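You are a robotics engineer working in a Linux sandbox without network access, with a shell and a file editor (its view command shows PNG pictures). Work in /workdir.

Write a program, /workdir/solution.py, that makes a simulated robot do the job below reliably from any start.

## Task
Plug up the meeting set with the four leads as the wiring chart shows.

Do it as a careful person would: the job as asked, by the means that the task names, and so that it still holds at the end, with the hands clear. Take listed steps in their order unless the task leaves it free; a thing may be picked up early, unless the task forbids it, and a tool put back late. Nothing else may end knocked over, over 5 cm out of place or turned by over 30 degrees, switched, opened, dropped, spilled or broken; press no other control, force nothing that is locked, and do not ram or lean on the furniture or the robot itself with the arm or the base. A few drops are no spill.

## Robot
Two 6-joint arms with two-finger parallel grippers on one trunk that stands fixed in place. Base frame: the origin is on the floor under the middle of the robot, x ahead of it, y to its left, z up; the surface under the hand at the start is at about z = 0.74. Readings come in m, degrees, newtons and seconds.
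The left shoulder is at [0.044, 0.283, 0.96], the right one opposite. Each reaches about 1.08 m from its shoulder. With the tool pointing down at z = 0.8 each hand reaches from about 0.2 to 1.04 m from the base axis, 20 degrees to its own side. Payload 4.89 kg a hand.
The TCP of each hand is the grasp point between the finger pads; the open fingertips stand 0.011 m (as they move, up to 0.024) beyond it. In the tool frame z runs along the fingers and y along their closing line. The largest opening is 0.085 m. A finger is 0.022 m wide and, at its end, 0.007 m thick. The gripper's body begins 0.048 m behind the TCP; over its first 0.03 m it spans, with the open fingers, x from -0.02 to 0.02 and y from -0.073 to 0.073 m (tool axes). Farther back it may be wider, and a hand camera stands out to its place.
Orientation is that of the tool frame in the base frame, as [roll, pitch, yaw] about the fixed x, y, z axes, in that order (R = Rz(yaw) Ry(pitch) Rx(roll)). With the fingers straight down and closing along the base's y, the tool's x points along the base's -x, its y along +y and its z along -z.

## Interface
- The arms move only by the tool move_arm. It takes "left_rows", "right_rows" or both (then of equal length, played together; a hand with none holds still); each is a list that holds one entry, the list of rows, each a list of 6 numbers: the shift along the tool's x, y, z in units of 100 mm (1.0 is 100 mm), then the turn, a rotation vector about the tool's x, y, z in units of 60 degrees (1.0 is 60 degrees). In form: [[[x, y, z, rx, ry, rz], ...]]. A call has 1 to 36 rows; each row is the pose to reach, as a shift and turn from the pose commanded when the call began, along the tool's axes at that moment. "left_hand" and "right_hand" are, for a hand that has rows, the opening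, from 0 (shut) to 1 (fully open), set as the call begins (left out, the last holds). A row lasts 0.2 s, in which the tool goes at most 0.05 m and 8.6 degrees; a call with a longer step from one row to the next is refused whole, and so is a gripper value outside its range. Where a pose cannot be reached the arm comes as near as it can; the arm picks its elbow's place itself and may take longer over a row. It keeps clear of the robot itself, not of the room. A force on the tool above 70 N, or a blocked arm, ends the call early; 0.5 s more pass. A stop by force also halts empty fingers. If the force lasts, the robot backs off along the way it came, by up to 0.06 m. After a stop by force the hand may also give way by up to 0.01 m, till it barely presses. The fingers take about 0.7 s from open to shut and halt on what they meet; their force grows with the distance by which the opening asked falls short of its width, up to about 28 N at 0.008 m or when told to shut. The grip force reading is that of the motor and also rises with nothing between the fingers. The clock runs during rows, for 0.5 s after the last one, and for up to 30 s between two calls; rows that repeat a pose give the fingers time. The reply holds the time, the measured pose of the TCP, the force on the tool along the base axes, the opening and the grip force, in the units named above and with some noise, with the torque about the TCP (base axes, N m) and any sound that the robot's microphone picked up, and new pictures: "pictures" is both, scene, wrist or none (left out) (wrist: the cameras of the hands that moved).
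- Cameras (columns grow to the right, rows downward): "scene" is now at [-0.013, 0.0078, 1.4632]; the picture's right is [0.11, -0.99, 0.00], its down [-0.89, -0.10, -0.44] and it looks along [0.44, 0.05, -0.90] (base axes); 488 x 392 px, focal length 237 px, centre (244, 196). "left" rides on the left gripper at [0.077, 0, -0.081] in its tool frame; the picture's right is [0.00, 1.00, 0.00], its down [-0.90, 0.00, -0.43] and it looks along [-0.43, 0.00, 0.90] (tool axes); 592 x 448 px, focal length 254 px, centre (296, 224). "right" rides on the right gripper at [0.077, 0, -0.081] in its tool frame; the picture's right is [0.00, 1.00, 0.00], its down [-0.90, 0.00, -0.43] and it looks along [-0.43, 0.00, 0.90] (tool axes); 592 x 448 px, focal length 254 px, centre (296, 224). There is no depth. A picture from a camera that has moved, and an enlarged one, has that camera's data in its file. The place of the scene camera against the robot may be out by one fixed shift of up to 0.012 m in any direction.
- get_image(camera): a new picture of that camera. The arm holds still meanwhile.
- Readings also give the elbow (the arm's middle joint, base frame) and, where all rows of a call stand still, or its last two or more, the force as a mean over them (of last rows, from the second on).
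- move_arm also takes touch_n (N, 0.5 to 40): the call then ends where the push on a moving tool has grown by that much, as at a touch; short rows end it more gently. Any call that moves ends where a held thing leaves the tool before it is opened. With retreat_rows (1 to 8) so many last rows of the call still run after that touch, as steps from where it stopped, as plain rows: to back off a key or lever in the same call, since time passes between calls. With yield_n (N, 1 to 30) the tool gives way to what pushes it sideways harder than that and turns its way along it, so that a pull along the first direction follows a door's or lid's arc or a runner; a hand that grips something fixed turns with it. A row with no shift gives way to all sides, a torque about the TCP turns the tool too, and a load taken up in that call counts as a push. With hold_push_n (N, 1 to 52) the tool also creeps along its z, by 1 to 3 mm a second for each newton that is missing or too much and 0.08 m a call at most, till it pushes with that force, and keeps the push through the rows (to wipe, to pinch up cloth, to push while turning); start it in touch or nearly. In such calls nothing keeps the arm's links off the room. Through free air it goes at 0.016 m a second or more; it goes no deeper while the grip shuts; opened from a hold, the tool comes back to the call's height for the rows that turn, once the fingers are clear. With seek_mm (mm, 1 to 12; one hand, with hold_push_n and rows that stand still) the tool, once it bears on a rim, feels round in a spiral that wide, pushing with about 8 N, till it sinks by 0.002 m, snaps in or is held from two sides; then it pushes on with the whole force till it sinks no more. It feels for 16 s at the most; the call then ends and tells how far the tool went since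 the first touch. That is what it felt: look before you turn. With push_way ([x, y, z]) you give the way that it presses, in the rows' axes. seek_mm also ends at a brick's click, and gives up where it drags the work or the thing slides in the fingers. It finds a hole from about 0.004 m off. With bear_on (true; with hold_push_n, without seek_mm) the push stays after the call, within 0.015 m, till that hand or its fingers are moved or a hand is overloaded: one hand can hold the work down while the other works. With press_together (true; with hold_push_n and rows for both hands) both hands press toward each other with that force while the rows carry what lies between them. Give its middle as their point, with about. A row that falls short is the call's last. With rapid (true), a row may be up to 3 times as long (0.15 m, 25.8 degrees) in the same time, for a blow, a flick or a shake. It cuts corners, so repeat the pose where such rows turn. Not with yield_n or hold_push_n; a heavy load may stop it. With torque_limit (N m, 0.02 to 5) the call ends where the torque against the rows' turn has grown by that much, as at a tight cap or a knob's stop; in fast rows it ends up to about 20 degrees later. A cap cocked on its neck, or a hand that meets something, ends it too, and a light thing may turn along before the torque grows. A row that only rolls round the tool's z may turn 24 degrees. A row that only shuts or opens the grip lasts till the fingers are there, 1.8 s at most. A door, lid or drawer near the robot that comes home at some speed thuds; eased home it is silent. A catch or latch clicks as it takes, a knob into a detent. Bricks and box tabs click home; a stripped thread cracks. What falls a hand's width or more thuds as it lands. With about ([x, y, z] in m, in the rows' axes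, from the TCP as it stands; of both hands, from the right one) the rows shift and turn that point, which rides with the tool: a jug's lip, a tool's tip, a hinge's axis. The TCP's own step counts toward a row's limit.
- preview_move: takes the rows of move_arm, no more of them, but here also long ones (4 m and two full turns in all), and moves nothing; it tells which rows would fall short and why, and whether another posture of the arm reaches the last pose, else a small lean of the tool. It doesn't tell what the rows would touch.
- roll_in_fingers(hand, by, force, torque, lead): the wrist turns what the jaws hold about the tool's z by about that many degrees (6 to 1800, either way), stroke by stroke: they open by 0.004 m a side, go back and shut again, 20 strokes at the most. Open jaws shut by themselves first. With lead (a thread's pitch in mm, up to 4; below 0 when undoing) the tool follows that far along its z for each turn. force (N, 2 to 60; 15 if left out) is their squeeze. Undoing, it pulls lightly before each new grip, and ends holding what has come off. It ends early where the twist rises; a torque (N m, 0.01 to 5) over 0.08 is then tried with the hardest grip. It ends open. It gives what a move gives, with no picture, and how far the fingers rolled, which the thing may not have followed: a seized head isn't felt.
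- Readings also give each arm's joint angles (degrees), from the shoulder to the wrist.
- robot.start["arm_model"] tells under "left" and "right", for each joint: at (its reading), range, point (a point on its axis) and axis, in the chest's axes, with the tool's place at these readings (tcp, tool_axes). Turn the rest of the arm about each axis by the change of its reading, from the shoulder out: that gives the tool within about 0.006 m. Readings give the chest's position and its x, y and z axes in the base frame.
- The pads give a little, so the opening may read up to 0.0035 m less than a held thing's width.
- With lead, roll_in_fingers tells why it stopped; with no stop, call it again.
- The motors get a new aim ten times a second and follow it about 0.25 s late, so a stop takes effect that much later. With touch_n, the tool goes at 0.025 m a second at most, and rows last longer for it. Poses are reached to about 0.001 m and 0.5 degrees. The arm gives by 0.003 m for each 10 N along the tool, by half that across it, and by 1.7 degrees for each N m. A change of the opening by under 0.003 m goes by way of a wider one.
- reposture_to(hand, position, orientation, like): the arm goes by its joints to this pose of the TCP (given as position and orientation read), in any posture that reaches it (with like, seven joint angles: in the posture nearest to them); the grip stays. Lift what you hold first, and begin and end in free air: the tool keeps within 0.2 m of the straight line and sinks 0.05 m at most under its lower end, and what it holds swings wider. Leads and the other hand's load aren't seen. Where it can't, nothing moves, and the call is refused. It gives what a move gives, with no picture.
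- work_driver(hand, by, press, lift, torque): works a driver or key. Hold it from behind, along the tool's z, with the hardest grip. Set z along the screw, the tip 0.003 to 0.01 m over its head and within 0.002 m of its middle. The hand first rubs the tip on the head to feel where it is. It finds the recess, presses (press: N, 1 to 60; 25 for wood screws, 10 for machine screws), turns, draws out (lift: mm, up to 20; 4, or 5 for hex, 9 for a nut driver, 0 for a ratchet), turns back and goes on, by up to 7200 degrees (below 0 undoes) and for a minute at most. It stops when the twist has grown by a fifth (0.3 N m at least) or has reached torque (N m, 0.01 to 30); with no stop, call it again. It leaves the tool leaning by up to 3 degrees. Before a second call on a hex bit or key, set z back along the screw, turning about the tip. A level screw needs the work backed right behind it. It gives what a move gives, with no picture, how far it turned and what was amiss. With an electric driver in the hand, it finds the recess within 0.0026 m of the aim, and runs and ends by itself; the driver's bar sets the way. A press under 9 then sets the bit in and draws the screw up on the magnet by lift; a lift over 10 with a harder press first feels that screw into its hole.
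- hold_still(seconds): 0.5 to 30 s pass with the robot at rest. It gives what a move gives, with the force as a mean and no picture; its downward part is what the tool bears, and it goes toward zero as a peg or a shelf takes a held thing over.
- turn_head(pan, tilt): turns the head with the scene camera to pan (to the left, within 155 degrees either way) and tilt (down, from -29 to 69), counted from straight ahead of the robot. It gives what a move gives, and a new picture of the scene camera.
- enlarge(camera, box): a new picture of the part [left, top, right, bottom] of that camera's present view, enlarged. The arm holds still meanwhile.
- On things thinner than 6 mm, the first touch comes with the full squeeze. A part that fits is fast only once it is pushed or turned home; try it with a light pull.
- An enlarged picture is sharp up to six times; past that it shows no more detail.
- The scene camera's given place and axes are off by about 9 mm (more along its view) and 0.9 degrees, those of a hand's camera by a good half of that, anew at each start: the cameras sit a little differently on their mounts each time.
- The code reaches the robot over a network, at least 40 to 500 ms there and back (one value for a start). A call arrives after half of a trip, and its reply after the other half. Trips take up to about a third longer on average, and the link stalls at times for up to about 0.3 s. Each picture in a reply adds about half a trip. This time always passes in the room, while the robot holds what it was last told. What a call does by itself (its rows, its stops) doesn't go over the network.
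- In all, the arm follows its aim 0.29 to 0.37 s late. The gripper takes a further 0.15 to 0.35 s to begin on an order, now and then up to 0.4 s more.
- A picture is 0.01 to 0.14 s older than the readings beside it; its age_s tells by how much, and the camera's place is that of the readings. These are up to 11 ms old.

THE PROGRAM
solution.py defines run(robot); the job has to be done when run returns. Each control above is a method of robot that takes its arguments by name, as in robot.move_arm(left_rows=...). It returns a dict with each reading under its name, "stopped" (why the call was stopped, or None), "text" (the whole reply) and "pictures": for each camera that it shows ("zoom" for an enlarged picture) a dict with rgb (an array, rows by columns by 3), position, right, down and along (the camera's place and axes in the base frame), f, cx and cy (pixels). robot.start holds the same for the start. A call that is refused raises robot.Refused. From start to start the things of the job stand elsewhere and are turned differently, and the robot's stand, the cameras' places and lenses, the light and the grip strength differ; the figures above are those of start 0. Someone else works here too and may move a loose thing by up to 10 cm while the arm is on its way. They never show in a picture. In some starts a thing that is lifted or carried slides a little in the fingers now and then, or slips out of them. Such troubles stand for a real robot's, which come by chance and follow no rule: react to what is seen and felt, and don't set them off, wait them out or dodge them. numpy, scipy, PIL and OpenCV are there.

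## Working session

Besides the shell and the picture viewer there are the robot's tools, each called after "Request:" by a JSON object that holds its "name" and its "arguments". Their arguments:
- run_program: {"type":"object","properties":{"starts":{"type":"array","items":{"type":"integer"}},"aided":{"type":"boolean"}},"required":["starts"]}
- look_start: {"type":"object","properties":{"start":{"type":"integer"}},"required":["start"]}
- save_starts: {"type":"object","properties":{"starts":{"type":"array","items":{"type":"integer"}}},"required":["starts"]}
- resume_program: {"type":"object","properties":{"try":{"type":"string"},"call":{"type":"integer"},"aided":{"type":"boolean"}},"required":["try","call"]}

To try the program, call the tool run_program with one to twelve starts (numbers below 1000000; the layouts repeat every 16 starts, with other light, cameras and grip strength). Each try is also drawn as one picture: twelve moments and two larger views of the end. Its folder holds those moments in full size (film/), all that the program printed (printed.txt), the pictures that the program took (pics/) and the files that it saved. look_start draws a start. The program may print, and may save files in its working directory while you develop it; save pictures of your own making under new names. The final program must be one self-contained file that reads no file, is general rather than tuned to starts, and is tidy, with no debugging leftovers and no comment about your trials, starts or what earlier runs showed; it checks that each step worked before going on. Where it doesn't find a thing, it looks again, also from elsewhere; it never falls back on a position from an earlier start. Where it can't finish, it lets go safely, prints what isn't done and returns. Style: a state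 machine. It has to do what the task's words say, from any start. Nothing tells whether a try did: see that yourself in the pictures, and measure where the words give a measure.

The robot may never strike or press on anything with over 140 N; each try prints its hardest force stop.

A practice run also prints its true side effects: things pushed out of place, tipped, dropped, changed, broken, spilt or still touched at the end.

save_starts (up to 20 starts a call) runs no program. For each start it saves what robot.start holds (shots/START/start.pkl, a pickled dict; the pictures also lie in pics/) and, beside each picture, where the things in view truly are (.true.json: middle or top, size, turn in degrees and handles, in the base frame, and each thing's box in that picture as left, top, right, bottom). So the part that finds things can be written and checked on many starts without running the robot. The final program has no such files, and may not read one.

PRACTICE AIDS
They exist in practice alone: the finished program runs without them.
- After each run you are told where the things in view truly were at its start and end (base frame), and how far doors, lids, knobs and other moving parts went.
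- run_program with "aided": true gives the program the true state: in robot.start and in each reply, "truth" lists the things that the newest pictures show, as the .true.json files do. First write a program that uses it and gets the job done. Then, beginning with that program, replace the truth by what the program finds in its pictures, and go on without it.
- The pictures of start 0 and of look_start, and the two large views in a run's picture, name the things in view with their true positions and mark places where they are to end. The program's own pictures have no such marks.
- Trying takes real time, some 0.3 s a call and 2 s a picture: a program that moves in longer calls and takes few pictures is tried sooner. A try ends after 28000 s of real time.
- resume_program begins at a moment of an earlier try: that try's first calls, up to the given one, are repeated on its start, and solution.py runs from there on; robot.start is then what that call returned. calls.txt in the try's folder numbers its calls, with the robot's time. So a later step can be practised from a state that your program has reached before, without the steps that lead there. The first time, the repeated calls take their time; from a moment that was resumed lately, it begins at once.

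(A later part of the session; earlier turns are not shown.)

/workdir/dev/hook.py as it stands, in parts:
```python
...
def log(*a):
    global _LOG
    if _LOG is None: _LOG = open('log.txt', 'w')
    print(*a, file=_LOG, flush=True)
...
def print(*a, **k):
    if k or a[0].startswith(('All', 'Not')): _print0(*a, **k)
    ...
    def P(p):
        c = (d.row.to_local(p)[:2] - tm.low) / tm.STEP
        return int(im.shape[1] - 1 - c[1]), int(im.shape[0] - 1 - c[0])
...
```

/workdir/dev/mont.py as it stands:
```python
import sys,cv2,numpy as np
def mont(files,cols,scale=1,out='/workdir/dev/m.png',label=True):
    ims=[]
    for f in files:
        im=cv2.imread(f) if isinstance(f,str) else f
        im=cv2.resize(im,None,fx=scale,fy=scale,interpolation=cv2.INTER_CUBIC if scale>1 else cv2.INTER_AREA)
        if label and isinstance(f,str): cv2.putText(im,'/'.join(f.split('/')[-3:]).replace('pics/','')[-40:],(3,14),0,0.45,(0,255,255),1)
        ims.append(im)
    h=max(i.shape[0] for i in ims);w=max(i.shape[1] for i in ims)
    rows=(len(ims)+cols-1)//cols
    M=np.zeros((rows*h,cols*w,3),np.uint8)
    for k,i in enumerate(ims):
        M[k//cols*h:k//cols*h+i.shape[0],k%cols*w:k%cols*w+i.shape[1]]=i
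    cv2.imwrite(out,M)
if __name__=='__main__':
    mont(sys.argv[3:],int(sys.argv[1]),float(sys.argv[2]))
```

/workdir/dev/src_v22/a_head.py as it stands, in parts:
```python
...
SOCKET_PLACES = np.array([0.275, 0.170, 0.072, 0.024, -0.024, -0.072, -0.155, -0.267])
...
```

```bash
cd /workdir && cat dev/hook.py dev/brief.sh dev/lib.py dev/maps.py dev/t_order.py dev/mkexp.py; ls; ls tries 2>/dev/null | tail -30
```

```text
# ======== development hook
import time as _time, traceback as _tb, pickle as _pk
np.set_printoptions(suppress=True, linewidth=200, precision=4)
_LOG = None
_J = {}
def log(*a):
    global _LOG
    if _LOG is None: _LOG = open('log.txt', 'w')
    print(*a, file=_LOG, flush=True)
_print0 = print
def print(*a, **k):
    if k or a[0].startswith(('All', 'Not')): _print0(*a, **k)
def _pl(p, row=None):
    if p is None: return 'None'
    row = row or _J['job'].row
    return '%s %s %s' % (p.colour, np.round(row.to_local(p.place) * 1000, 1), np.round(p.angles, 1))
def _save(view, tag, draw=None):
    im = np.ascontiguousarray(view.rgb[:, :, ::-1])
    if draw: draw(im)
    cv2.imwrite('v%04d_%s.jpg' % (_J['job'].rig.robot.n, tag), im, [cv2.IMWRITE_JPEG_QUALITY, 88])
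_fit0 = fit_plug
def fit_plug(view, guess, spread, *a, **k):
    p, sh = _fit0(view, guess, spread, *a, **k)
    c = (p.place - guess.place) @ guess.axes
    log('      fit %s share %.2f  change %s %s' % (_pl(p), sh, np.round(c * 1000, 1), np.round(Rotation.from_matrix(guess.axes.T @ p.axes).as_rotvec(degrees=True), 1)))
    def draw(im):
        for u, v in view.project(p.to_base(outline_of(p, view, k.get('held', False))[0]))[::2]: cv2.circle(im, (int(u), int(v)), 1, (255, 0, 255), -1)
        cv2.putText(im, '%d %s %.2f' % (_J['job'].rig.robot.n, _J['state'], sh), (4, 24), 0, 0.8, (0, 255, 255), 2)
    if _J['state'] != 'look_closely' or 0.2 < sh < 0.8: _save(view, _J['state'], draw)
    return p, sh
_ms0 = measure_socket
def measure_socket(view, row, near, *a, **k):
    r = _ms0(view, row, near, *a, **k)
    if _J['state'] == 'align': log('      socket', r and (np.round((r[0] - near) @ row.axes * 1000, 1), np.round(r[1] * 1000, 1)))
    return r
def _map_image(job):
    d = job.desk; tm = d.map
    im = np.zeros(tm.points.shape[:2] + (3,), np.uint8); best = np.zeros(im.shape[:2])
    for v in tm.views:
        px = v.project(tm.points); m = v.margin(px)
        im[m > best] = v.sample(v.rgb, px)[m > best]; best = np.maximum(best, m)
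    im = np.ascontiguousarray(im[::-1, ::-1, ::-1])
    def P(p):
        c = (d.row.to_local(p)[:2] - tm.low) / tm.STEP
        return int(im.shape[1] - 1 - c[1]), int(im.shape[0] - 1 - c[0])
    for e in d.ends:
        if e.plug: cv2.arrowedLine(im, P(e.plug.place), P(e.plug.along(0.035)), (255, 255, 255), 1)
    pl = job.plan
    if pl and pl.work is Work.SEAT and pl.end.colour in d.leads:
        nx = d.forecast.seated(d.leads[pl.end.colour], pl.end.socket)
        for p in nx.cable: cv2.circle(im, P(p), 1, (255, 255, 255), -1)
        for k in nx.loose: cv2.circle(im, P(nx.plugs[k].place), 7, (255, 255, 255), 1)
    if pl:
        if pl.work is Work.FREE:
            e = pl.end
            for p in tm.cable_from(e.partner or e.plug): cv2.circle(im, P(p), 1, (255, 0, 255), -1)
            cv2.arrowedLine(im, P(pl.grip.place), P(pl.path[-1].place), (255, 0, 255), 2, tipLength=0.1)
        else: cv2.arrowedLine(im, P(pl.end.plug.place), P(pl.goal.place), (255, 0, 255), 2, tipLength=0.1)
    cv2.putText(im, '%d %s %s' % (job.rig.robot.n, pl.work.name if pl else '-', pl.hand[0] if pl else ''), (4, im.shape[0] - 10), 0, 1.0, (0, 255, 255), 2)
    cv2.imwrite('map%04d.jpg' % job.rig.robot.n, im, [cv2.IMWRITE_JPEG_QUALITY, 88])
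class _Spy:
    def __init__(self, robot):
        self.r = robot; self.n = 0; self.t = 0; self.truth = robot.start.get('truth')
    def __getattr__(self, name):
        f = getattr(self.r, name)
        if not callable(f) or name == 'Refused': return f
        def g(**k):
            rep = f(**k); self.n += 1; self.t = rep.get('t', self.t)
            if name == 'move_arm':
                s = '    #%d t%.1f' % (self.n, self.t)
                for h in HANDS:
                    if h + '_rows' in k:
                        P = np.array(rep[h + '_position']); row = _J['job'].rows.get(h) or _J['job'].row
                        s += ' %s n%d %s %s F%s w%.1f g%.0f' % (h[0], len(k[h + '_rows'][0]), np.round((row.to_local(P) if row else P) * 1000, 1), rep[h + '_orientation'], np.round(rep.get(h + '_mean force', rep[h + '_ft_force']), 1), rep[h + '_gripper_width'] * 1000, rep[h + '_finger_force'])
                s += ' ' + ' '.join('%s=%.2f' % (a, b) for a, b in k.items() if not a.endswith('_rows') and a != 'pictures')
                for l in rep['text'].splitlines():
                    if l.startswith('heard') or 'reach' in l or 'seek' in l or 'felt' in l: s += ' | ' + l[:200]
                if rep['stopped']: s += ' | ' + ('touch' if 'as was asked' in rep['stopped'] else 'STOP ' + rep['stopped'][:130])
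                log(s)
            elif name == 'preview_move':
                log('    #%d preview %s' % (self.n, rep['text'][:160].replace('\n', ' ') if 'fall short' in rep['text'] else 'ok'))
            else:
                log('    #%d %s %s' % (self.n, name, k.get('camera', '')), *[l for l in rep['text'].splitlines() if l.startswith('heard')])
            if rep.get('truth') and name == 'enlarge' and _J['job'].plan:
                j = _J['job']
                for x in rep['truth']:
                    if x['name'] == j.plan.end.colour + ' plug':
                        log('      truth', np.round(j.row.to_local(x['centre']) * 1000), 'yaw', wrap(x['yaw'] + 90), 'tilt', x['tilt'], x['foot_top_z'])
            return rep
        return g
def _wrap(name):
    f = getattr(Job, name)
    def g(self):
        _J['state'] = name
        t = _time.process_time(); log('%s (t=%.0f)' % (name.upper(), self.rig.robot.t))
        if name == 'choose':
            log('  seated', sorted(self.desk.seated))
            for e in self.desk.ends: log('  end', e.socket, _pl(e.plug))
            log('  costs', [(round(float(c), 1), ''.join(map(str, o))) for c, o in self.desk.orders()[:4]], [a[0] + '<' + b[0] for a, b in self.desk.pile], 'taking', {e.socket: round(self.desk.taking_cost(e), 1) for e in self.desk.ends if e.plug})
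            d = self.desk; _pk.dump(([(v.picture, self.rig.fault[c]) for v, c in zip(d.map.views, HANDS if self.looked_closely else ('scene', 'scene'))], (d.row.origin, d.row.yaw), d.wiring, d.seated, d.setbacks, dict(d.moves)), open('desk%04d.pkl' % self.rig.robot.n, 'wb'))
        try: r = f(self)
        except Trouble as e:
            log('  !! ', name, e)
            if name == 'choose': _map_image(self)
            raise
        if name == 'choose':
            p = self.plan
            if p: log('  plan #%d' % self.rig.robot.n, p.work.name, p.end.socket, _pl(p.end.plug), p.hand, p.lean, 'yaw %.0f' % p.grip.yaw, 'run-up %.3f' % p.run_up if p.run_up else '')
            _map_image(self)
        if name == 'push' and r is State.RELEASE:
            pl = self.held_plug(); h = plug_at(self.socket_row, self.plan.end.socket, pl.colour)
            log('  HOME', self.plan.end.socket, pl.colour, 'misses', self.plan.misses, np.round((pl.along(0.02) - h.along(0.02)) * 1000, 1))
        if name == 'push' and r is State.ALIGN: log('  MISS', self.plan.end.socket)
        if name == 'calibrate':
            for h in self.rows: log('  ', h, self.rows[h], self.rig.fault[h])
        if name == 'finish': log('  END', self.desk and sorted(self.desk.seated), 'rounds', self.rounds, 'troubles', self.troubles, 'calls', self.rig.robot.n, 't %.0f' % self.rig.robot.t)
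        if _time.process_time() - t > 4: log('  cpu %.1f' % (_time.process_time() - t))
        return r
    setattr(Job, name, g)
for _s in State: _wrap(_s.name.lower())
def run(robot):
    job = _J['job'] = Job(_Spy(robot))
    try: job.run()
    except Exception: log(_tb.format_exc()); raise
#!/bin/bash
for d in "$@"; do echo "== $d: $(grep -E '^  plan|!!|MISS|  END|Traceback|Error|STOP|pop|thud' $d/log.txt | awk '
/^  plan/ {printf "%s%s%s%s ", ($3=="SEAT"?"":$3 ":"), substr($5,1,1), $4, ($0 ~ /run-up/ ? "^" : ""); next}
/!!/ {sub(/^ *!! */,""); printf "[%s] ", $0; next}
/MISS/ {printf "MISS "; next}
/END/ {printf "| %s", $0; next}
/pop/ {printf "POP(%s) ", $1; next}
/thud/ {printf "THUD(%s) ", $1; next}
{printf "{%s} ", substr($0,1,150)}')"; done
import sys,glob,time,json,pickle; sys.path.insert(0,'/workdir/dev')
from geo import load
from mont import mont
exec(''.join(open(f).read() for f in sorted(glob.glob('/workdir/src/[a-e]_*.py'))))
np.set_printoptions(suppress=True,linewidth=200,precision=4)
CALS=pickle.load(open('/workdir/dev/cals.pkl','rb'))
DIRS=sorted(glob.glob('/workdir/runs/009_*')+glob.glob('/workdir/runs/010_*'))
def true_plugs(n):
    t=json.load(open('/workdir/shots/%d/pics/000_scene.true.json'%(n%16)))
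    t=t if isinstance(t,list) else t.get('things',t)
    return [x for x in t if 'plug' in x['name']]
def overlay(view,plug,scale=1,held=False):
    im=np.ascontiguousarray(view.rgb[:,:,::-1])
    if scale!=1: im=cv2.resize(im,None,fx=scale,fy=scale,interpolation=cv2.INTER_CUBIC)
    pts,_=outline_of(plug,view,held)
    for u,v in view.project(plug.to_base(pts))*scale: cv2.circle(im,(int(u),int(v)),1,(255,0,255),-1)
    u,v=view.project(plug.along(plug.nose))*scale; cv2.circle(im,(int(u),int(v)),3,(255,255,0),1)
    return im
exec(open('/workdir/src/f_plan.py').read())
import re
def episodes(d):
    """zoom pictures of the hands with the state in which they were taken"""
    fault,rows,wiring=pickle.load(open(d+'/cal.pkl','rb'))
    zs=sorted(glob.glob(d+'/pics/*zoom.png')); out=[]; k=0; state=None; cur=None
    for l in open(d+'/log.txt'):
        if re.match(r'[A-Z_]+ \(t=',l): state=l.split()[0]; cur=None
        m=re.match(r'    #\d+ t\S+ ([lr]) n\d+ \[(.*?)\] \[(.*?)\]',l)
        if m: last=m
        m=re.match(r'    #(\d+) enlarge (\w+)',l)
        if m:
            cur=dict(state=state,file=zs[k],cam=m[2],call=int(m[1]),truth=[],fits=[]); k+=1
            if m[2]!='scene':
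                cur['row']=Row(*rows[m[2]]); cur['fault']=fault[m[2]]
                cur['pose']=Pose.from_axes(cur['row'].to_base(np.array(last[2].split(),float)/1000),Rotation.from_euler('xyz',eval(last[3]),degrees=True).as_matrix(),0)
            else: cur['fault']=fault['scene']
            out.append(cur)
        m=re.match(r'      truth \[(.*?)\] yaw (\S+) tilt (\S+)',l)
        if m and cur: cur['truth'].append((np.array(m[1].split(),float),float(m[2]),float(m[3])))
        m=re.match(r'      fit n=\d (\w+) \[(.*?)\] \[(.*?)\] share (\S+)',l)
        if m and cur: cur['fits'].append((m[1],np.array(m[2].split(),float)/1000,np.array(m[3].split(),float),float(m[4])))
    mean=Row(np.mean([r[0] for r in rows.values()],0),np.mean([r[1] for r in rows.values()]))
    for e in out:
        e['mean']=mean
        e['plugs']=[Plug(c,mean.to_base(p),Rotation.from_euler('ZYX',a,degrees=True).as_matrix()) for c,p,a,_ in e['fits']]
    return out
def view_of(e): return View(load(e['file']),e['fault'])
def desk_of(f):
    views,row,wiring,seated,setbacks,moves=pickle.load(open(f,'rb'))
    d=Desk(Row(*row),wiring); d.seated=set(seated); d.setbacks=setbacks; d.moves=Counter(moves)
    d.update([View(*v) for v in views]); return d
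def tint_image(tm):
    im=np.zeros(tm.points.shape[:2]+(3,))
    for c,k in zip(COLOURS,[(255,80,0),(0,255,255),(0,0,255),(0,255,0)]): im+=tm.tints[c][...,None]*k
    return np.ascontiguousarray(np.clip(im,0,255).astype(np.uint8)[::-1,::-1])
def fits_of(d):
    """every logged fit of a run: state, picture file, fault, guess, fitted plug, truth"""
    txt=open(d+'/log.txt').read()
    cal={m[1]:(Row(np.array(eval('['+m[2]+']')),float(m[3])),np.array(m[4].split(),float)) for m in re.finditer(r'   (left|right) Row\(origin=array\(\[(.*?)\]\), yaw=(\S+)\) \[(.*?)\]',txt)}
    mean=Row(np.mean([r[0].origin for r in cal.values()],0),np.mean([r[0].yaw for r in cal.values()]))
    zs=sorted(glob.glob(d+'/pics/*zoom.png')); k=0; out=[]; state=None; nth=0
    for l in txt.splitlines():
        if re.match(r'[A-Z_]+ \(t=',l): state=l.split()[0]; nth=0
        m=re.match(r'    #(\d+) enlarge (\w+)',l)
        if m: f=zs[k]; k+=1; cam=m[2]; call=int(m[1]); truth=[]
        m=re.match(r'      truth \[(.*?)\] yaw (\S+) tilt (\S+)',l)
        if m: truth.append((mean.to_base(np.array(m[1].split(),float)/1000),float(m[2]),float(m[3])))
        m=re.match(r'      fit (\w+) \[(.*?)\] \[(.*?)\] share (\S+)  change \[(.*?)\] \[(.*?)\]',l)
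        if m:
            p=Plug(m[1],mean.to_base(np.array(m[2].split(),float)/1000),Rotation.from_euler('ZYX',np.array(m[3].split(),float),degrees=True).as_matrix())
            ax=p.axes@Rotation.from_rotvec(-np.array(m[6].split(),float),degrees=True).as_matrix()
            g=Plug(m[1],p.place-ax@np.array(m[5].split(),float)/1000,ax)
            t=min(truth,key=lambda t:np.linalg.norm(t[0]-p.place)) if truth else None
            out.append(dict(run=d.split('/')[-1],state=state,nth=nth,call=call,file=f,fault=cal[cam][1],row=cal[cam][0],cam=cam,guess=g,plug=p,share=float(m[4]),truth=t)); nth+=1
    return out
import sys,glob
sys.path.insert(0,'/workdir/dev')
from mont import mont
import cv2
d=sys.argv[1]; lo=int(sys.argv[2]) if len(sys.argv)>2 else 0; hi=int(sys.argv[3]) if len(sys.argv)>3 else 9999
fs=[f for f in sorted(glob.glob(d+'/map*.jpg')) if lo<=int(f[-8:-4])<=hi]
mont([cv2.imread(f) for f in fs[:21]],3,0.62)
exec(open('/workdir/dev/lib.py').read())
ims=[]
for n in range(16):
    d=glob.glob('/workdir/runs/01[56]_start%d'%n)[0]
    desk=desk_of(sorted(glob.glob(d+'/desk*.pkl'))[0]); tm=desk.map
    t=time.time(); o=desk.orders(); t=time.time()-t
    F=desk.forecast; state=(frozenset(desk.leads.values()),desk.pile); txt=''
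    for k in o[0][1]:
        lead=[l for l in state[0] if k in l.loose][0]
        c,*state=F.step(*state,lead,k); txt+=' %s%d:%.1f'%(lead.colour[0],k,c)
    print(n,'%.1f'%o[0][0],txt,'|',[a[0]+'<'+b[0] for a,b in desk.pile],'%.1fs'%t,F.orders.cache_info().currsize)
    im=tint_image(tm)
    def P(p):
        c = (desk.row.to_local(p)[:2] - tm.low) / tm.STEP
        return int(im.shape[1] - 1 - c[1]), int(im.shape[0] - 1 - c[0])
    for l in state[0]:
        for p in l.cable: cv2.circle(im,P(p),1,(200,200,200),-1)
    cv2.putText(im,'%d: %s'%(n,txt),(4,im.shape[0]-10),0,0.75,(255,255,255),2)
    ims.append(im)
mont(ims,3,0.62)
import sys,re
run,order,extra=sys.argv[1],sys.argv[2],sys.argv[3] if len(sys.argv)>3 else ''
txt=open('/workdir/runs/%s/log.txt'%run).read()
cal={m[1]:(eval('['+m[2]+']'),float(m[3]),[float(v) for v in m[4].split()]) for m in re.finditer(r'   (left|right) Row\(origin=array\(\[(.*?)\]\), yaw=(\S+)\) \[(.*?)\]',txt)}
open('/workdir/dev/exp.py','w').write('''
_CAL = %r
_ORDER = %r
def _find_set(self):
    for h in HANDS:
        self.rows[h] = Row(np.array(_CAL[h][0]), _CAL[h][1]); self.rig.fault[h] = np.array(_CAL[h][2])
        log('  ', h, self.rows[h], self.rig.fault[h])
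    true = Row(np.mean([r.origin for r in self.rows.values()], 0), np.mean([r.yaw for r in self.rows.values()]))
    self.row = true
    self.park(); self.rig.turn_head(0, 52); [self.rig.call("get_image", camera=h) for h in HANDS]
    height = NOMINAL_TABLE + SOCKET_HEIGHT
    view = self.rig.enlarge("scene", box_corners([0.38, -0.5, height], [0.8, 0.42, height]))
    row = find_row(view, (0.35, -0.3), (0.8, 0.2), height, np.arange(-15.0, 15.1, 0.75)) or true
    scene, swing = self.rig.view("scene"), true.axes @ row.axes.T
    shift = true.origin + swing @ (scene.place - row.origin) - scene.place
    self.rig.fault["scene"] = np.array([*shift @ scene.axes, *Rotation.from_matrix(swing).as_rotvec() @ scene.axes, 0.0])
    self.desk = Desk(true, ('blue', 'yellow', 'blue', 'yellow', 'red', 'green', 'red', 'green'))
    return State.LOOK_CLOSELY
Job.find_set = _find_set
if _ORDER:
    def _easy(self):
        k = next((k for k in _ORDER if k not in self.seated), None)
        if k is None:
            _J['job'].rounds = 99; k = self.ends[0].socket if self.ends else None
        return [Plan(Work.SEAT, e) for e in self.ends if e.socket == k and e.plug]
    Desk.easy_plans = _easy
    Job.MOST_TROUBLES = 3
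%s
'''%(cal,[int(c) for c in order if c.isdigit()],extra.replace('\\n','\n')))
__pycache__
build.sh
dev
pics
runs
shots
solution.py
src
start0
```

```bash
cd /workdir && ./dev/brief.sh runs/022_* && python3 dev/maps.py runs/022_start18
```

```text
== runs/022_start16: b0 y3^ y1 g7 g5 r4 r6 b2^ |   END [0, 1, 2, 3, 4, 5, 6, 7] rounds 8 troubles 0 calls 192 t 375
== runs/022_start17: g7 SET_ASIDE:y1 b0 b2 g5 y3^ y1 r4 r6 |   END [0, 1, 2, 3, 4, 5, 6, 7] rounds 9 troubles 0 calls 198 t 427
== runs/022_start18: SET_ASIDE:y1 b0 b2 y3^ y1 {    #106 t214.8 l n16 [-82.8 220.6  60.6] [-179.6, 14.7, -141.7] F[-1.  -0.6  0.2] w0.1 g21  | STOP stopped in row 8 (left hand): the held thing left } [carry stopped in row 8 (left hand): the held thing left the tool; the commanded pose is now the measured one] g7 r4^ g5 y1 FREE:r6 POP(#206) r6 g7 |   END [0, 1, 2, 3, 4, 5, 6, 7] rounds 12 troubles 1 calls 264 t 486
== runs/022_start19: b0 y3^ y1 g5 r4 g7 b2 r6^ [inspect another lead is in the fingers' way] FREE:r6 [choose no loose end can be taken] FREE:N6 r6^ {    #252 t540.5 r n19 [ -86.2 -208.6   61.4] [179.8, 15.6, 140.6] F[-0.2  0.1  0.3] w0.0 g20  | STOP stopped in row 11 (right hand): the held thing le} [carry stopped in row 11 (right hand): the held thing left the tool; the commanded pose is now the measured one] r6 |   END [0, 1, 2, 3, 4, 5, 6, 7] rounds 12 troubles 3 calls 282 t 600
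== runs/022_start20: SET_ASIDE:b2 y3 y1 b0 b2 g7 r4^ [grasp something is under a finger] r6 g5 FREE:N4 r4 |   END [0, 1, 2, 3, 4, 5, 6, 7] rounds 11 troubles 1 calls 236 t 540
== runs/022_start21: g5 r4 r6 g7 [inspect the plug cannot be taken as it lies] y3 SET_ASIDE:b0 y1 b0 b2^ g7 [inspect the plug cannot be taken as it lies] FREE:g7 g7 [inspect the plug cannot be taken as it lies] g7 [inspect the plug cannot be taken as it lies] g7 [inspect the plug cannot be taken as it lies] FREE:g7 THUD(#277) g7 |   END [0, 1, 2, 3, 4, 5, 6, 7] rounds 16 troubles 5 calls 306 t 560
== runs/022_start22: y3 b0^ b2 SET_ASIDE:g5 r4 r6 g7 g5 y1 |   END [0, 1, 2, 3, 4, 5, 6, 7] rounds 9 troubles 0 calls 197 t 389
== runs/022_start23: b2 y3 y1 g5 r4 SET_ASIDE:r6 g7 r6 FREE:b0 POP(#189) y1 b0 |   END [0, 1, 2, 3, 4, 5, 6, 7] rounds 11 troubles 0 calls 253 t 489
```

View /workdir/dev/m.png

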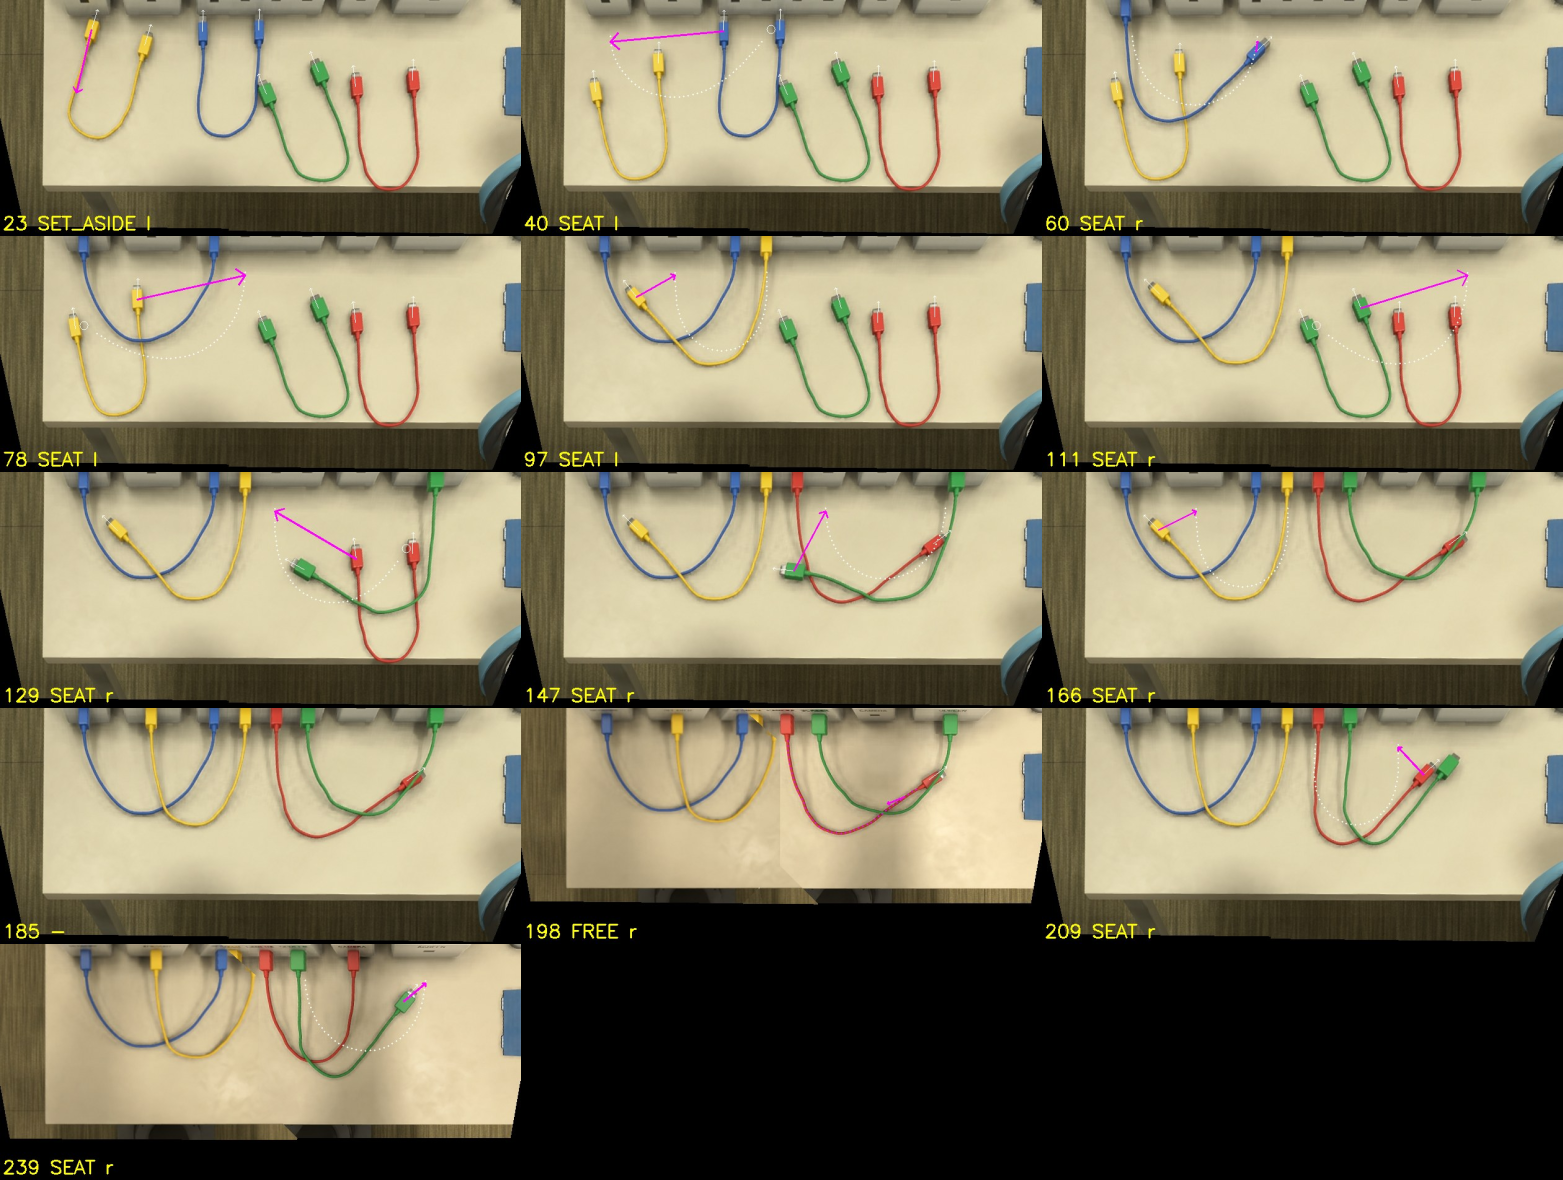

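```bash
cd /workdir && python3 dev/maps.py runs/022_start19 && cp dev/m.png dev/m1.png && python3 dev/maps.py runs/022_start20 && sed -n '/#198/,/#209/p' runs/022_start18/log.txt | cut -c1-220
```

```text
    #198 preview ok
  plan #198 FREE 6 red [ -97.  -240.   -26.5] [-52.5   0.    0. ] right 0.0 yaw -54 
PINCH (t=375)
    #199 t380.1 r n18 [-124.7 -201.    14.5] [179.8, 0.2, 126.1] F[-0.1 -0.7 -0.3] w16.3 g0 right_hand=0.19
    #200 t381.9 r n2 [-124.  -199.7   -7. ] [-179.9, -0.1, 126.1] F[ 1.   0.2 -0.6] w16.3 g0 touch_n=7.00
    #201 t383.8 r n4 [-124.  -199.7   -7. ] [-179.9, -0.1, 126.1] F[0.  0.2 0.1] w3.8 g26 right_hand=0.00
DRAW (t=384)
    #202 t387.7 r n16 [-135.6 -173.1   12.3] [179.9, -0.1, 159.3] F[-0.8  0.2 -0.5] w3.6 g25 
    #203 t389.3 r n2 [-135.5 -173.8   -3.3] [179.9, -0.1, 159.8] F[-0.3  0.2 -0.1] w3.8 g26 touch_n=6.00
RELEASE (t=389)
    #204 t391.2 r n4 [-135.5 -173.8   -3.3] [179.9, -0.1, 159.8] F[ 0.1 -0.  -0.1] w12.6 g0 right_hand=0.15
    #205 t392.5 r n3 [-139.8 -174.1   25.7] [179.9, -0.1, 159.8] F[0.4 0.6 1. ] w12.6 g0 
SURVEY (t=392)
    #206 t396.6 r n17 [-318.7 -615.8  311. ] [180.0, -0.1, -180.0] F[-0.3 -0.3  0. ] w12.6 g0  | heard: pop
    #207 enlarge scene
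    #208 enlarge scene
CHOOSE (t=397)
  seated [0, 1, 2, 3, 4, 5, 7]
  end 6 red [ -89.  -197.   -26.5] [-45.   0.   0.]
  costs [(0.8, '6')] ['r<g'] taking {6: 1.1}
    #209 preview ok
```

View /workdir/dev/m1.png

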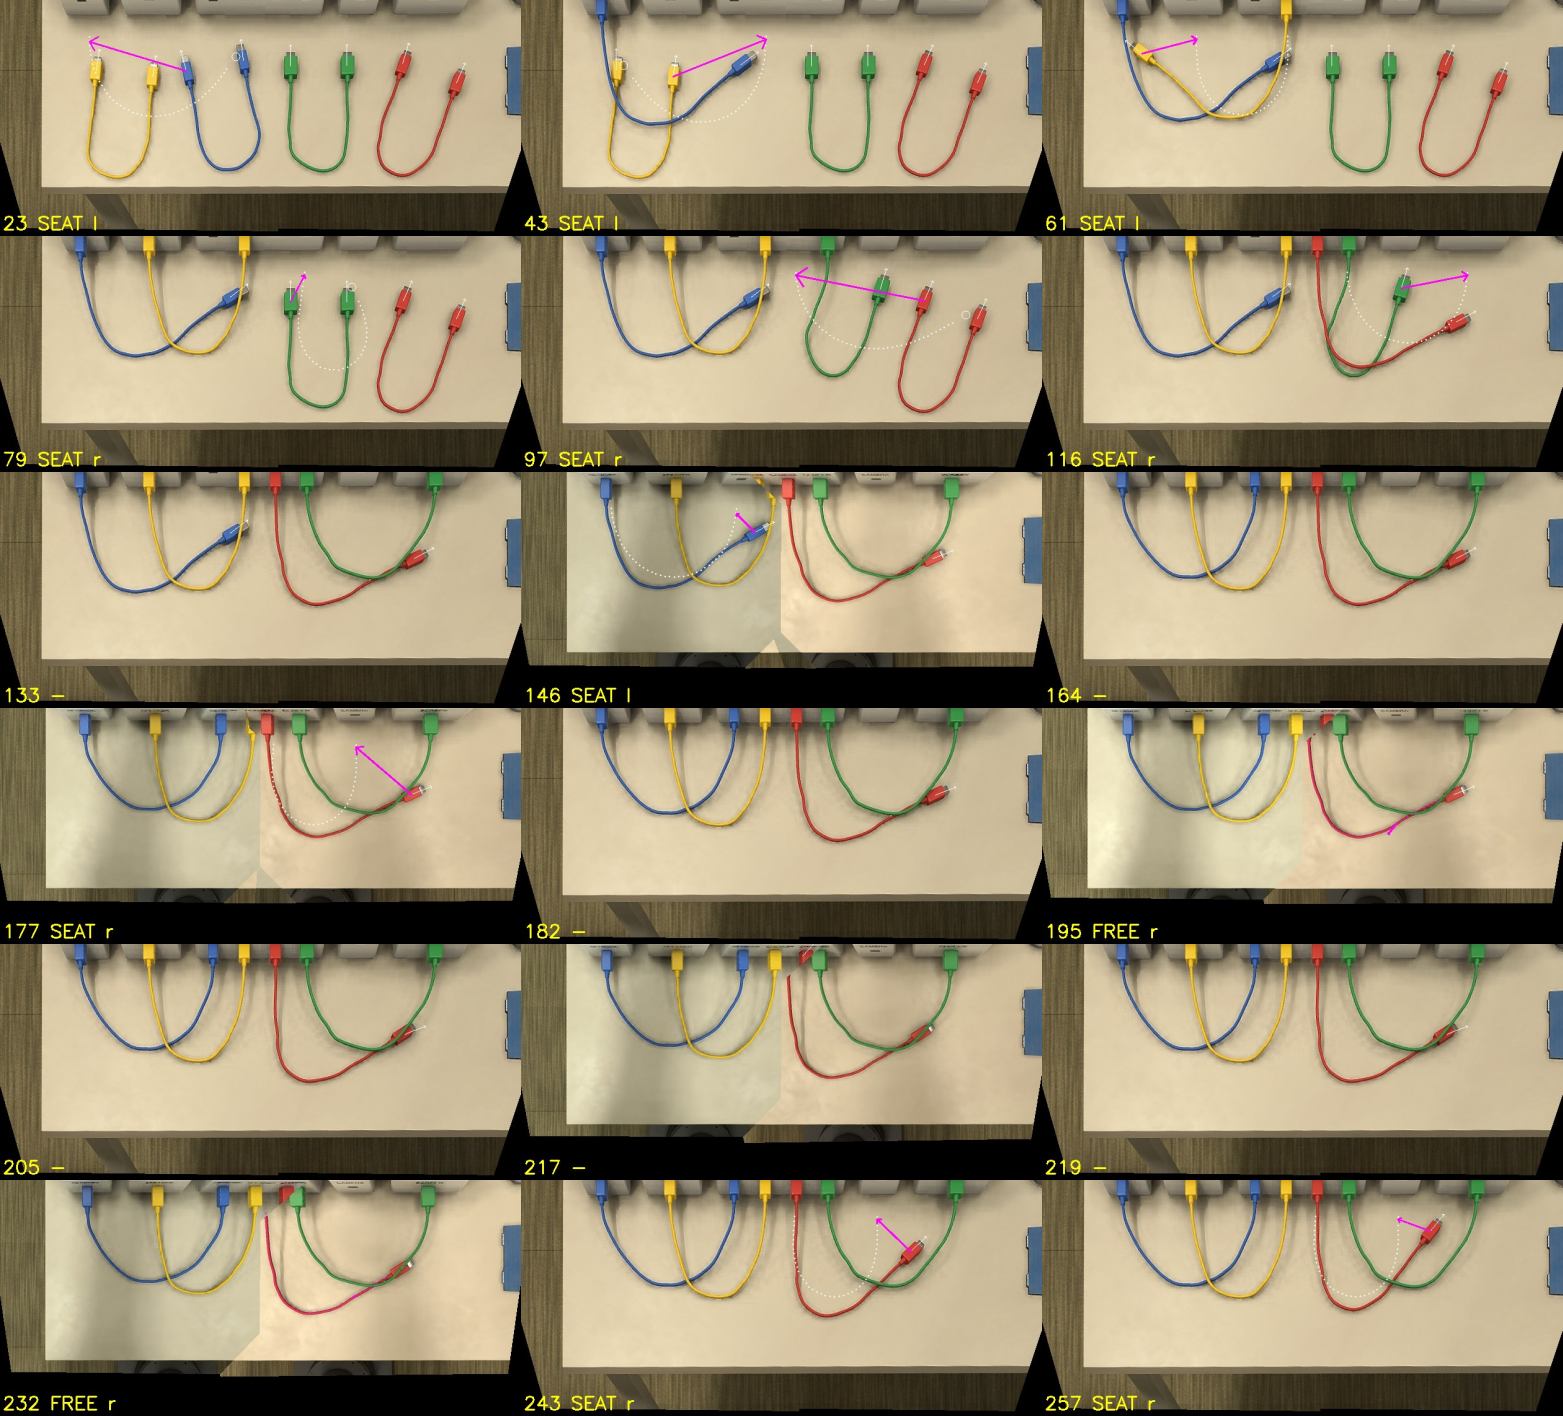

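View /workdir/dev/m.png

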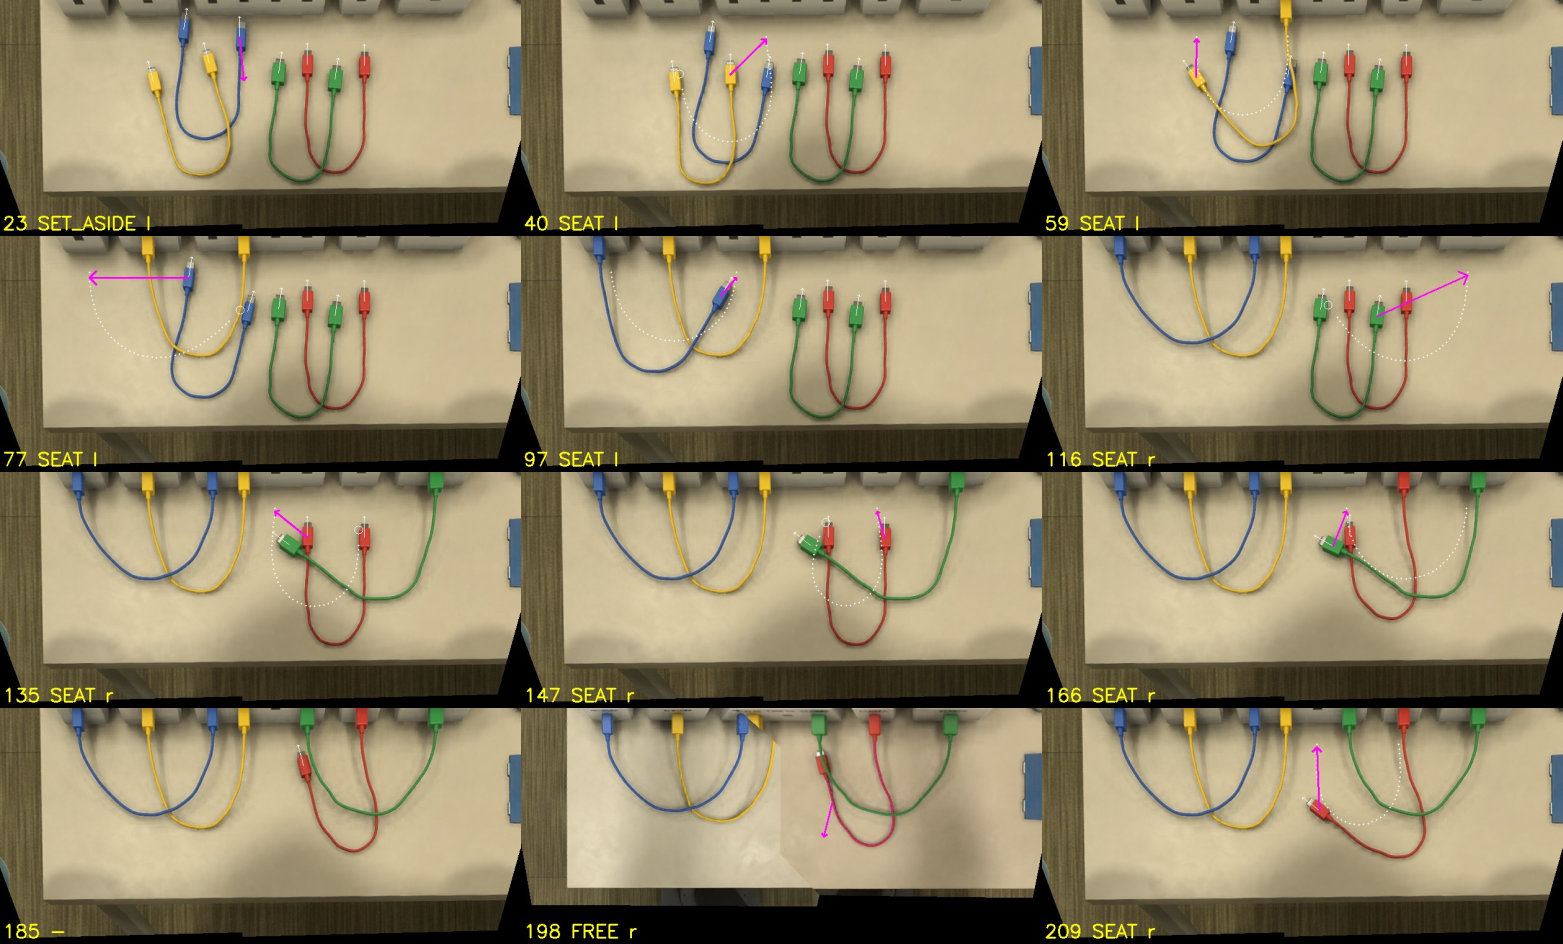

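```bash
cd /workdir && cat > dev/t_part.py <<'E'
exec(open('/workdir/dev/lib.py').read())
def records(pat):
    out=[]
    for d in sorted(sum([glob.glob('/workdir/runs/'+p) for p in pat],[])):
        txt=open(d+'/log.txt').read()
        blocks=txt.split('CHOOSE (t=')[1:]
        def ends(b):
            return {int(m[1]):(np.array(m[3].split(),float)[:2],float(m[4].split()[0]),m[2]) for m in re.finditer(r'  end (\d) (\w+) \[(.*?)\] \[(.*?)\]',b)}
        for b,n in zip(blocks,blocks[1:]):
            m=re.search(r'  plan #\d+ SEAT (\d)',b)
            if not m or 'HOME' not in b or '!!' in b: continue
            k=int(m[1]); e0,e1=ends(b),ends(n)
            o={0:2,2:0,1:3,3:1,4:6,6:4,5:7,7:5}[k]
            if o in e0 and o in e1 and k in e0: out.append((d.split('/')[-1],k,o,e0[k],e0[o],e1[o]))
    return out
if __name__=='__main__':
  rows=[]
  for run,k,o,a,p,q in records(sys.argv[1:]):
    s=1 if k<o else -1   # outward sign
    f=np.array([1,s]); org=np.array([-15,SOCKET_PLACES[k]*1000])
    A=(a[0]-org)*f; P=(p[0]-org)*f; Q=(q[0]-org)*f
    rows.append((P[1],'%-12s %s%d from %5.0f %5.0f  partner %5.0f %5.0f (d %3.0f) moved %5.0f %5.0f  -> %5.0f %5.0f yaw %4.0f'%(run,a[2][0],k,*A,*P,np.linalg.norm(P),*(Q-P),*Q,q[1]*s)))
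  for _,r in sorted(rows): print(r)
E
python3 dev/t_part.py '022*' '01[56]*'
```

```text
016_start9   b0 from   -71  -387  partner   -91  -388 (d 399) moved   -31   162  ->  -122  -226 yaw  -68
015_start1   g7 from  -120  -258  partner   -73  -377 (d 384) moved    39   170  ->   -34  -207 yaw  -38
016_start11  g7 from  -100  -248  partner   -68  -363 (d 369) moved   -65   131  ->  -133  -232 yaw  -60
016_start8   b0 from   -31  -269  partner   -10  -357 (d 357) moved   -46   123  ->   -56  -234 yaw  -45
022_start17  g7 from  -123  -259  partner  -108  -351 (d 367) moved    -6    90  ->  -114  -261 yaw  -75
016_start9   g7 from   -16  -259  partner   -41  -346 (d 348) moved   -34    75  ->   -75  -271 yaw  -68
015_start7   r4 from   -64  -206  partner   -45  -294 (d 297) moved     7    39  ->   -38  -255 yaw  -60
022_start19  r4 from   -71  -208  partner  -100  -294 (d 311) moved    -5    68  ->  -105  -226 yaw  -60
022_start23  r4 from   -64  -202  partner   -44  -293 (d 296) moved   -22    75  ->   -66  -218 yaw  -52
016_start8   y3 from   -44  -205  partner   -76  -288 (d 298) moved    -1    27  ->   -77  -261 yaw  -60
022_start16  b0 from   -22  -196  partner   -12  -287 (d 287) moved   -50    90  ->   -62  -197 yaw  -38
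016_start12  r4 from   -14  -192  partner   -95  -285 (d 300) moved    14    -4  ->   -81  -289 yaw  -68
015_start5   r4 from   -91  -201  partner   -58  -284 (d 290) moved   -14    60  ->   -72  -224 yaw  -52
015_start3   r4 from   -65  -198  partner   -94  -283 (d 298) moved    14     3  ->   -80  -280 yaw  -68
015_start7   b0 from   -56  -191  partner  -151  -282 (d 320) moved    69    28  ->   -82  -254 yaw  -45
022_start21  r4 from   -89  -198  partner   -53  -282 (d 287) moved   -22    71  ->   -75  -211 yaw  -52
016_start9   r4 from   -53  -192  partner   -40  -280 (d 283) moved     3    45  ->   -37  -235 yaw  112
022_start22  y3 from  -116  -208  partner   -61  -279 (d 286) moved   -19    65  ->   -80  -214 yaw  -52
015_start7   y3 from   -59  -188  partner   -58  -278 (d 284) moved    -9    50  ->   -67  -228 yaw  -52
015_start6   y3 from  -118  -204  partner   -63  -277 (d 284) moved   -15    56  ->   -78  -221 yaw  -60
016_start13  y3 from   -65  -173  partner  -110  -277 (d 298) moved     5    15  ->  -105  -262 yaw  -68
022_start17  y3 from   -60  -184  partner  -110  -277 (d 298) moved    46    92  ->   -64  -185 yaw  -38
022_start23  y3 from   -56  -188  partner   -55  -276 (d 281) moved   -21    70  ->   -76  -206 yaw  -52
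015_start2   b0 from   -14  -186  partner   -12  -275 (d 275) moved   -33    69  ->   -45  -206 yaw  -45
016_start9   y3 from  -101  -155  partner  -111  -274 (d 296) moved     8    35  ->  -103  -239 yaw  -68
022_start18  b0 from   -17  -183  partner   -15  -274 (d 274) moved   -35    72  ->   -50  -202 yaw  -45
015_start1   y3 from   -58  -180  partner  -108  -273 (d 294) moved    19    -4  ->   -89  -277 yaw  -68
022_start18  y3 from   -69  -173  partner  -116  -273 (d 297) moved    51    65  ->   -65  -208 yaw  -38
016_start11  y3 from   -63  -152  partner  -114  -271 (d 294) moved    40    -9  ->   -74  -280 yaw  -75
015_start3   y3 from   -86  -148  partner  -108  -269 (d 290) moved     7    13  ->  -101  -256 yaw  -68
015_start2   y3 from   -56  -163  partner  -103  -268 (d 287) moved    27   -15  ->   -76  -283 yaw  -68
015_start5   g7 from   -95  -178  partner  -151  -268 (d 308) moved    22   -17  ->  -129  -285 yaw  -68
022_start17  b0 from   -25  -168  partner   -36  -265 (d 267) moved   -23    50  ->   -59  -215 yaw  -52
022_start16  r4 from   -51  -183  partner   -99  -260 (d 278) moved    28   -23  ->   -71  -283 yaw  -60
015_start1   b0 from   -22  -170  partner   -39  -258 (d 261) moved    -6    19  ->   -45  -239 yaw  -45
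022_start18  g7 from   -83  -171  partner  -117  -257 (d 282) moved    -7    62  ->  -124  -195 yaw  -60
022_start20  b0 from   -34  -161  partner   -88  -256 (d 271) moved    25    77  ->   -63  -179 yaw  -30
015_start0   r4 from   -47  -177  partner   -94  -254 (d 271) moved    21   -16  ->   -73  -270 yaw  -60
015_start2   g7 from   -77  -174  partner  -112  -254 (d 278) moved    67    64  ->   -45  -190 yaw  -30
016_start11  b0 from   -33  -162  partner   -27  -252 (d 253) moved    -6    16  ->   -33  -236 yaw  -38
015_start0   g7 from   -87  -173  partner  -132  -250 (d 283) moved     4    34  ->  -128  -216 yaw  -68
016_start10  y3 from   -91  -169  partner  -131  -249 (d 281) moved     6    19  ->  -125  -230 yaw  -75
016_start13  r4 from  -113  -167  partner  -153  -249 (d 292) moved    10    23  ->  -143  -226 yaw  -75
022_start19  b0 from   -81  -157  partner   -64  -249 (d 257) moved    -7    38  ->   -71  -211 yaw  -52
022_start16  g7 from   -92  -170  partner  -143  -248 (d 286) moved     3    41  ->  -140  -207 yaw  -68
016_start12  g7 from   -14  -173  partner   -67  -247 (d 256) moved   -25    58  ->   -92  -189 yaw  -30
015_start3   b0 from   -77  -159  partner   -58  -246 (d 253) moved    -5    29  ->   -63  -217 yaw  -52
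016_start15  g7 from   -94  -163  partner   -55  -245 (d 251) moved   -15    48  ->   -70  -197 yaw  -45
015_start4   g7 from   -71  -145  partner   -93  -244 (d 261) moved    12    41  ->   -81  -203 yaw  -52
015_start5   y3 from  -101  -159  partner   -69  -243 (d 253) moved   -25    28  ->   -94  -215 yaw  -52
022_start21  y3 from  -101  -160  partner   -69  -243 (d 253) moved    -1    24  ->   -70  -219 yaw  -52
015_start4   b0 from   -12  -152  partner   -25  -242 (d 243) moved    -8     8  ->   -33  -234 yaw  -38
015_start6   r4 from   -14  -155  partner   -39  -242 (d 245) moved   -10    30  ->   -49  -212 yaw  -45
016_start14  g7 from  -108  -151  partner  -102  -241 (d 262) moved    29   -11  ->   -73  -252 yaw  -52
022_start19  y3 from   -90  -149  partner   -79  -241 (d 254) moved    26     8  ->   -53  -233 yaw  -52
022_start22  r4 from   -18  -154  partner   -41  -241 (d 244) moved   -11    32  ->   -52  -209 yaw  -45
016_start12  b0 from   -26  -147  partner   -35  -237 (d 240) moved     1    13  ->   -34  -224 yaw  -45
022_start20  g7 from   -96  -145  partner   -85  -236 (d 251) moved     1    17  ->   -84  -219 yaw  -52
022_start16  y3 from   -98  -144  partner  -101  -235 (d 256) moved    16     7  ->   -85  -228 yaw  -60
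015_start0   y3 from   -88  -143  partner  -101  -231 (d 252) moved    12     6  ->   -89  -225 yaw  -52
016_start15  r4 from  -118  -140  partner  -109  -231 (d 255) moved     4    12  ->  -105  -219 yaw  -60
016_start8   r4 from   -15  -148  partner   -58  -227 (d 234) moved    -1    13  ->   -59  -214 yaw  -52
016_start14  b0 from   -27  -134  partner   -31  -226 (d 228) moved    -4    10  ->   -35  -216 yaw  -38
016_start10  g7 from    -9  -145  partner   -55  -223 (d 230) moved    -3    14  ->   -58  -209 yaw  -45
022_start18  r4 from  -107  -132  partner   -98  -223 (d 244) moved    16     0  ->   -82  -223 yaw  -52
015_start3   g7 from   -68  -131  partner   -68  -220 (d 230) moved     3    14  ->   -65  -206 yaw  -45
016_start10  b0 from   -29  -129  partner   -23  -218 (d 219) moved    -4    17  ->   -27  -201 yaw  -38
015_start2   r4 from  -100  -128  partner   -92  -215 (d 234) moved     8    11  ->   -84  -204 yaw  -52
015_start7   g7 from   -32  -123  partner   -38  -214 (d 217) moved   -10    29  ->   -48  -185 yaw  -38
022_start22  b0 from  -115  -127  partner   -70  -208 (d 219) moved    38    -8  ->   -32  -216 yaw  -38
022_start17  r4 from   -16  -117  partner   -15  -207 (d 208) moved     5    -1  ->   -10  -208 yaw   -8
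022_start22  g7 from   -82  -146  partner   -54  -206 (d 213) moved    21    46  ->   -33  -160 yaw  -15
015_start1   r4 from   -16  -113  partner   -14  -203 (d 203) moved     6     0  ->    -8  -203 yaw  -15
015_start6   g7 from   -82  -144  partner   -54  -202 (d 209) moved    30    38  ->   -24  -164 yaw  -15
016_start15  b0 from   -31  -109  partner   -33  -200 (d 203) moved     0    11  ->   -33  -189 yaw  -38
016_start14  r4 from   -34   -89  partner   -33  -181 (d 184) moved     5     7  ->   -28  -174 yaw  -30
016_start12  y3 from  -105  -147  partner  -111  -179 (d 211) moved     4     0  ->  -107  -179 yaw  -52
022_start21  b0 from   -51    19  partner   -45  -155 (d 161) moved     0     1  ->   -45  -154 yaw  -22
015_start0   b2 from   -56   -16  partner   -53  -152 (d 161) moved     4     2  ->   -49  -150 yaw  -30
015_start4   y3 from  -116   -18  partner   -96  -149 (d 177) moved     4     2  ->   -92  -147 yaw  -38
022_start20  y3 from   -87   -57  partner   -98  -147 (d 177) moved     7     1  ->   -91  -146 yaw  -38
016_start11  r4 from   -57   -64  partner   -98  -145 (d 175) moved     3     1  ->   -95  -144 yaw  -38
015_start4   r4 from   -69   -49  partner   -72  -141 (d 158) moved     4     1  ->   -68  -140 yaw  -15
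016_start10  r4 from  -150   -55  partner  -183  -139 (d 230) moved    10    -5  ->  -173  -144 yaw  -75
015_start5   b2 from   -12   -39  partner   -20  -130 (d 132) moved    -1     3  ->   -21  -127 yaw  -15
016_start13  b2 from   -53     1  partner   -55   -83 (d 100) moved     1    -6  ->   -54   -89 yaw   -8
022_start20  r6 from   -73    13  partner   -71   -78 (d 105) moved     2     1  ->   -69   -77 yaw   -0
015_start6   b2 from   -73     7  partner  -113   -72 (d 134) moved    13   -28  ->  -100  -100 yaw  -38
022_start23  g5 from   -36    21  partner   -30   -70 (d  76) moved     0     0  ->   -30   -70 yaw    0
022_start19  g5 from   -73    22  partner   -73   -69 (d 100) moved    21   -20  ->   -52   -89 yaw  -15
016_start14  y1 from   -67     9  partner   -62   -60 (d  86) moved    16   -14  ->   -46   -74 yaw   15
016_start13  g5 from   -41    29  partner    -4   -54 (d  54) moved    -1    -1  ->    -5   -55 yaw   22
022_start21  g5 from    -9    65  partner   -31   -21 (d  37) moved    13   -14  ->   -18   -35 yaw   15
022_start23  b2 from   -12    76  partner   -20   -15 (d  25) moved    -5    -5  ->   -25   -20 yaw   30
016_start15  y1 from   -91   121  partner  -143    46 (d 150) moved    40  -195  ->  -103  -149 yaw  -45
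```

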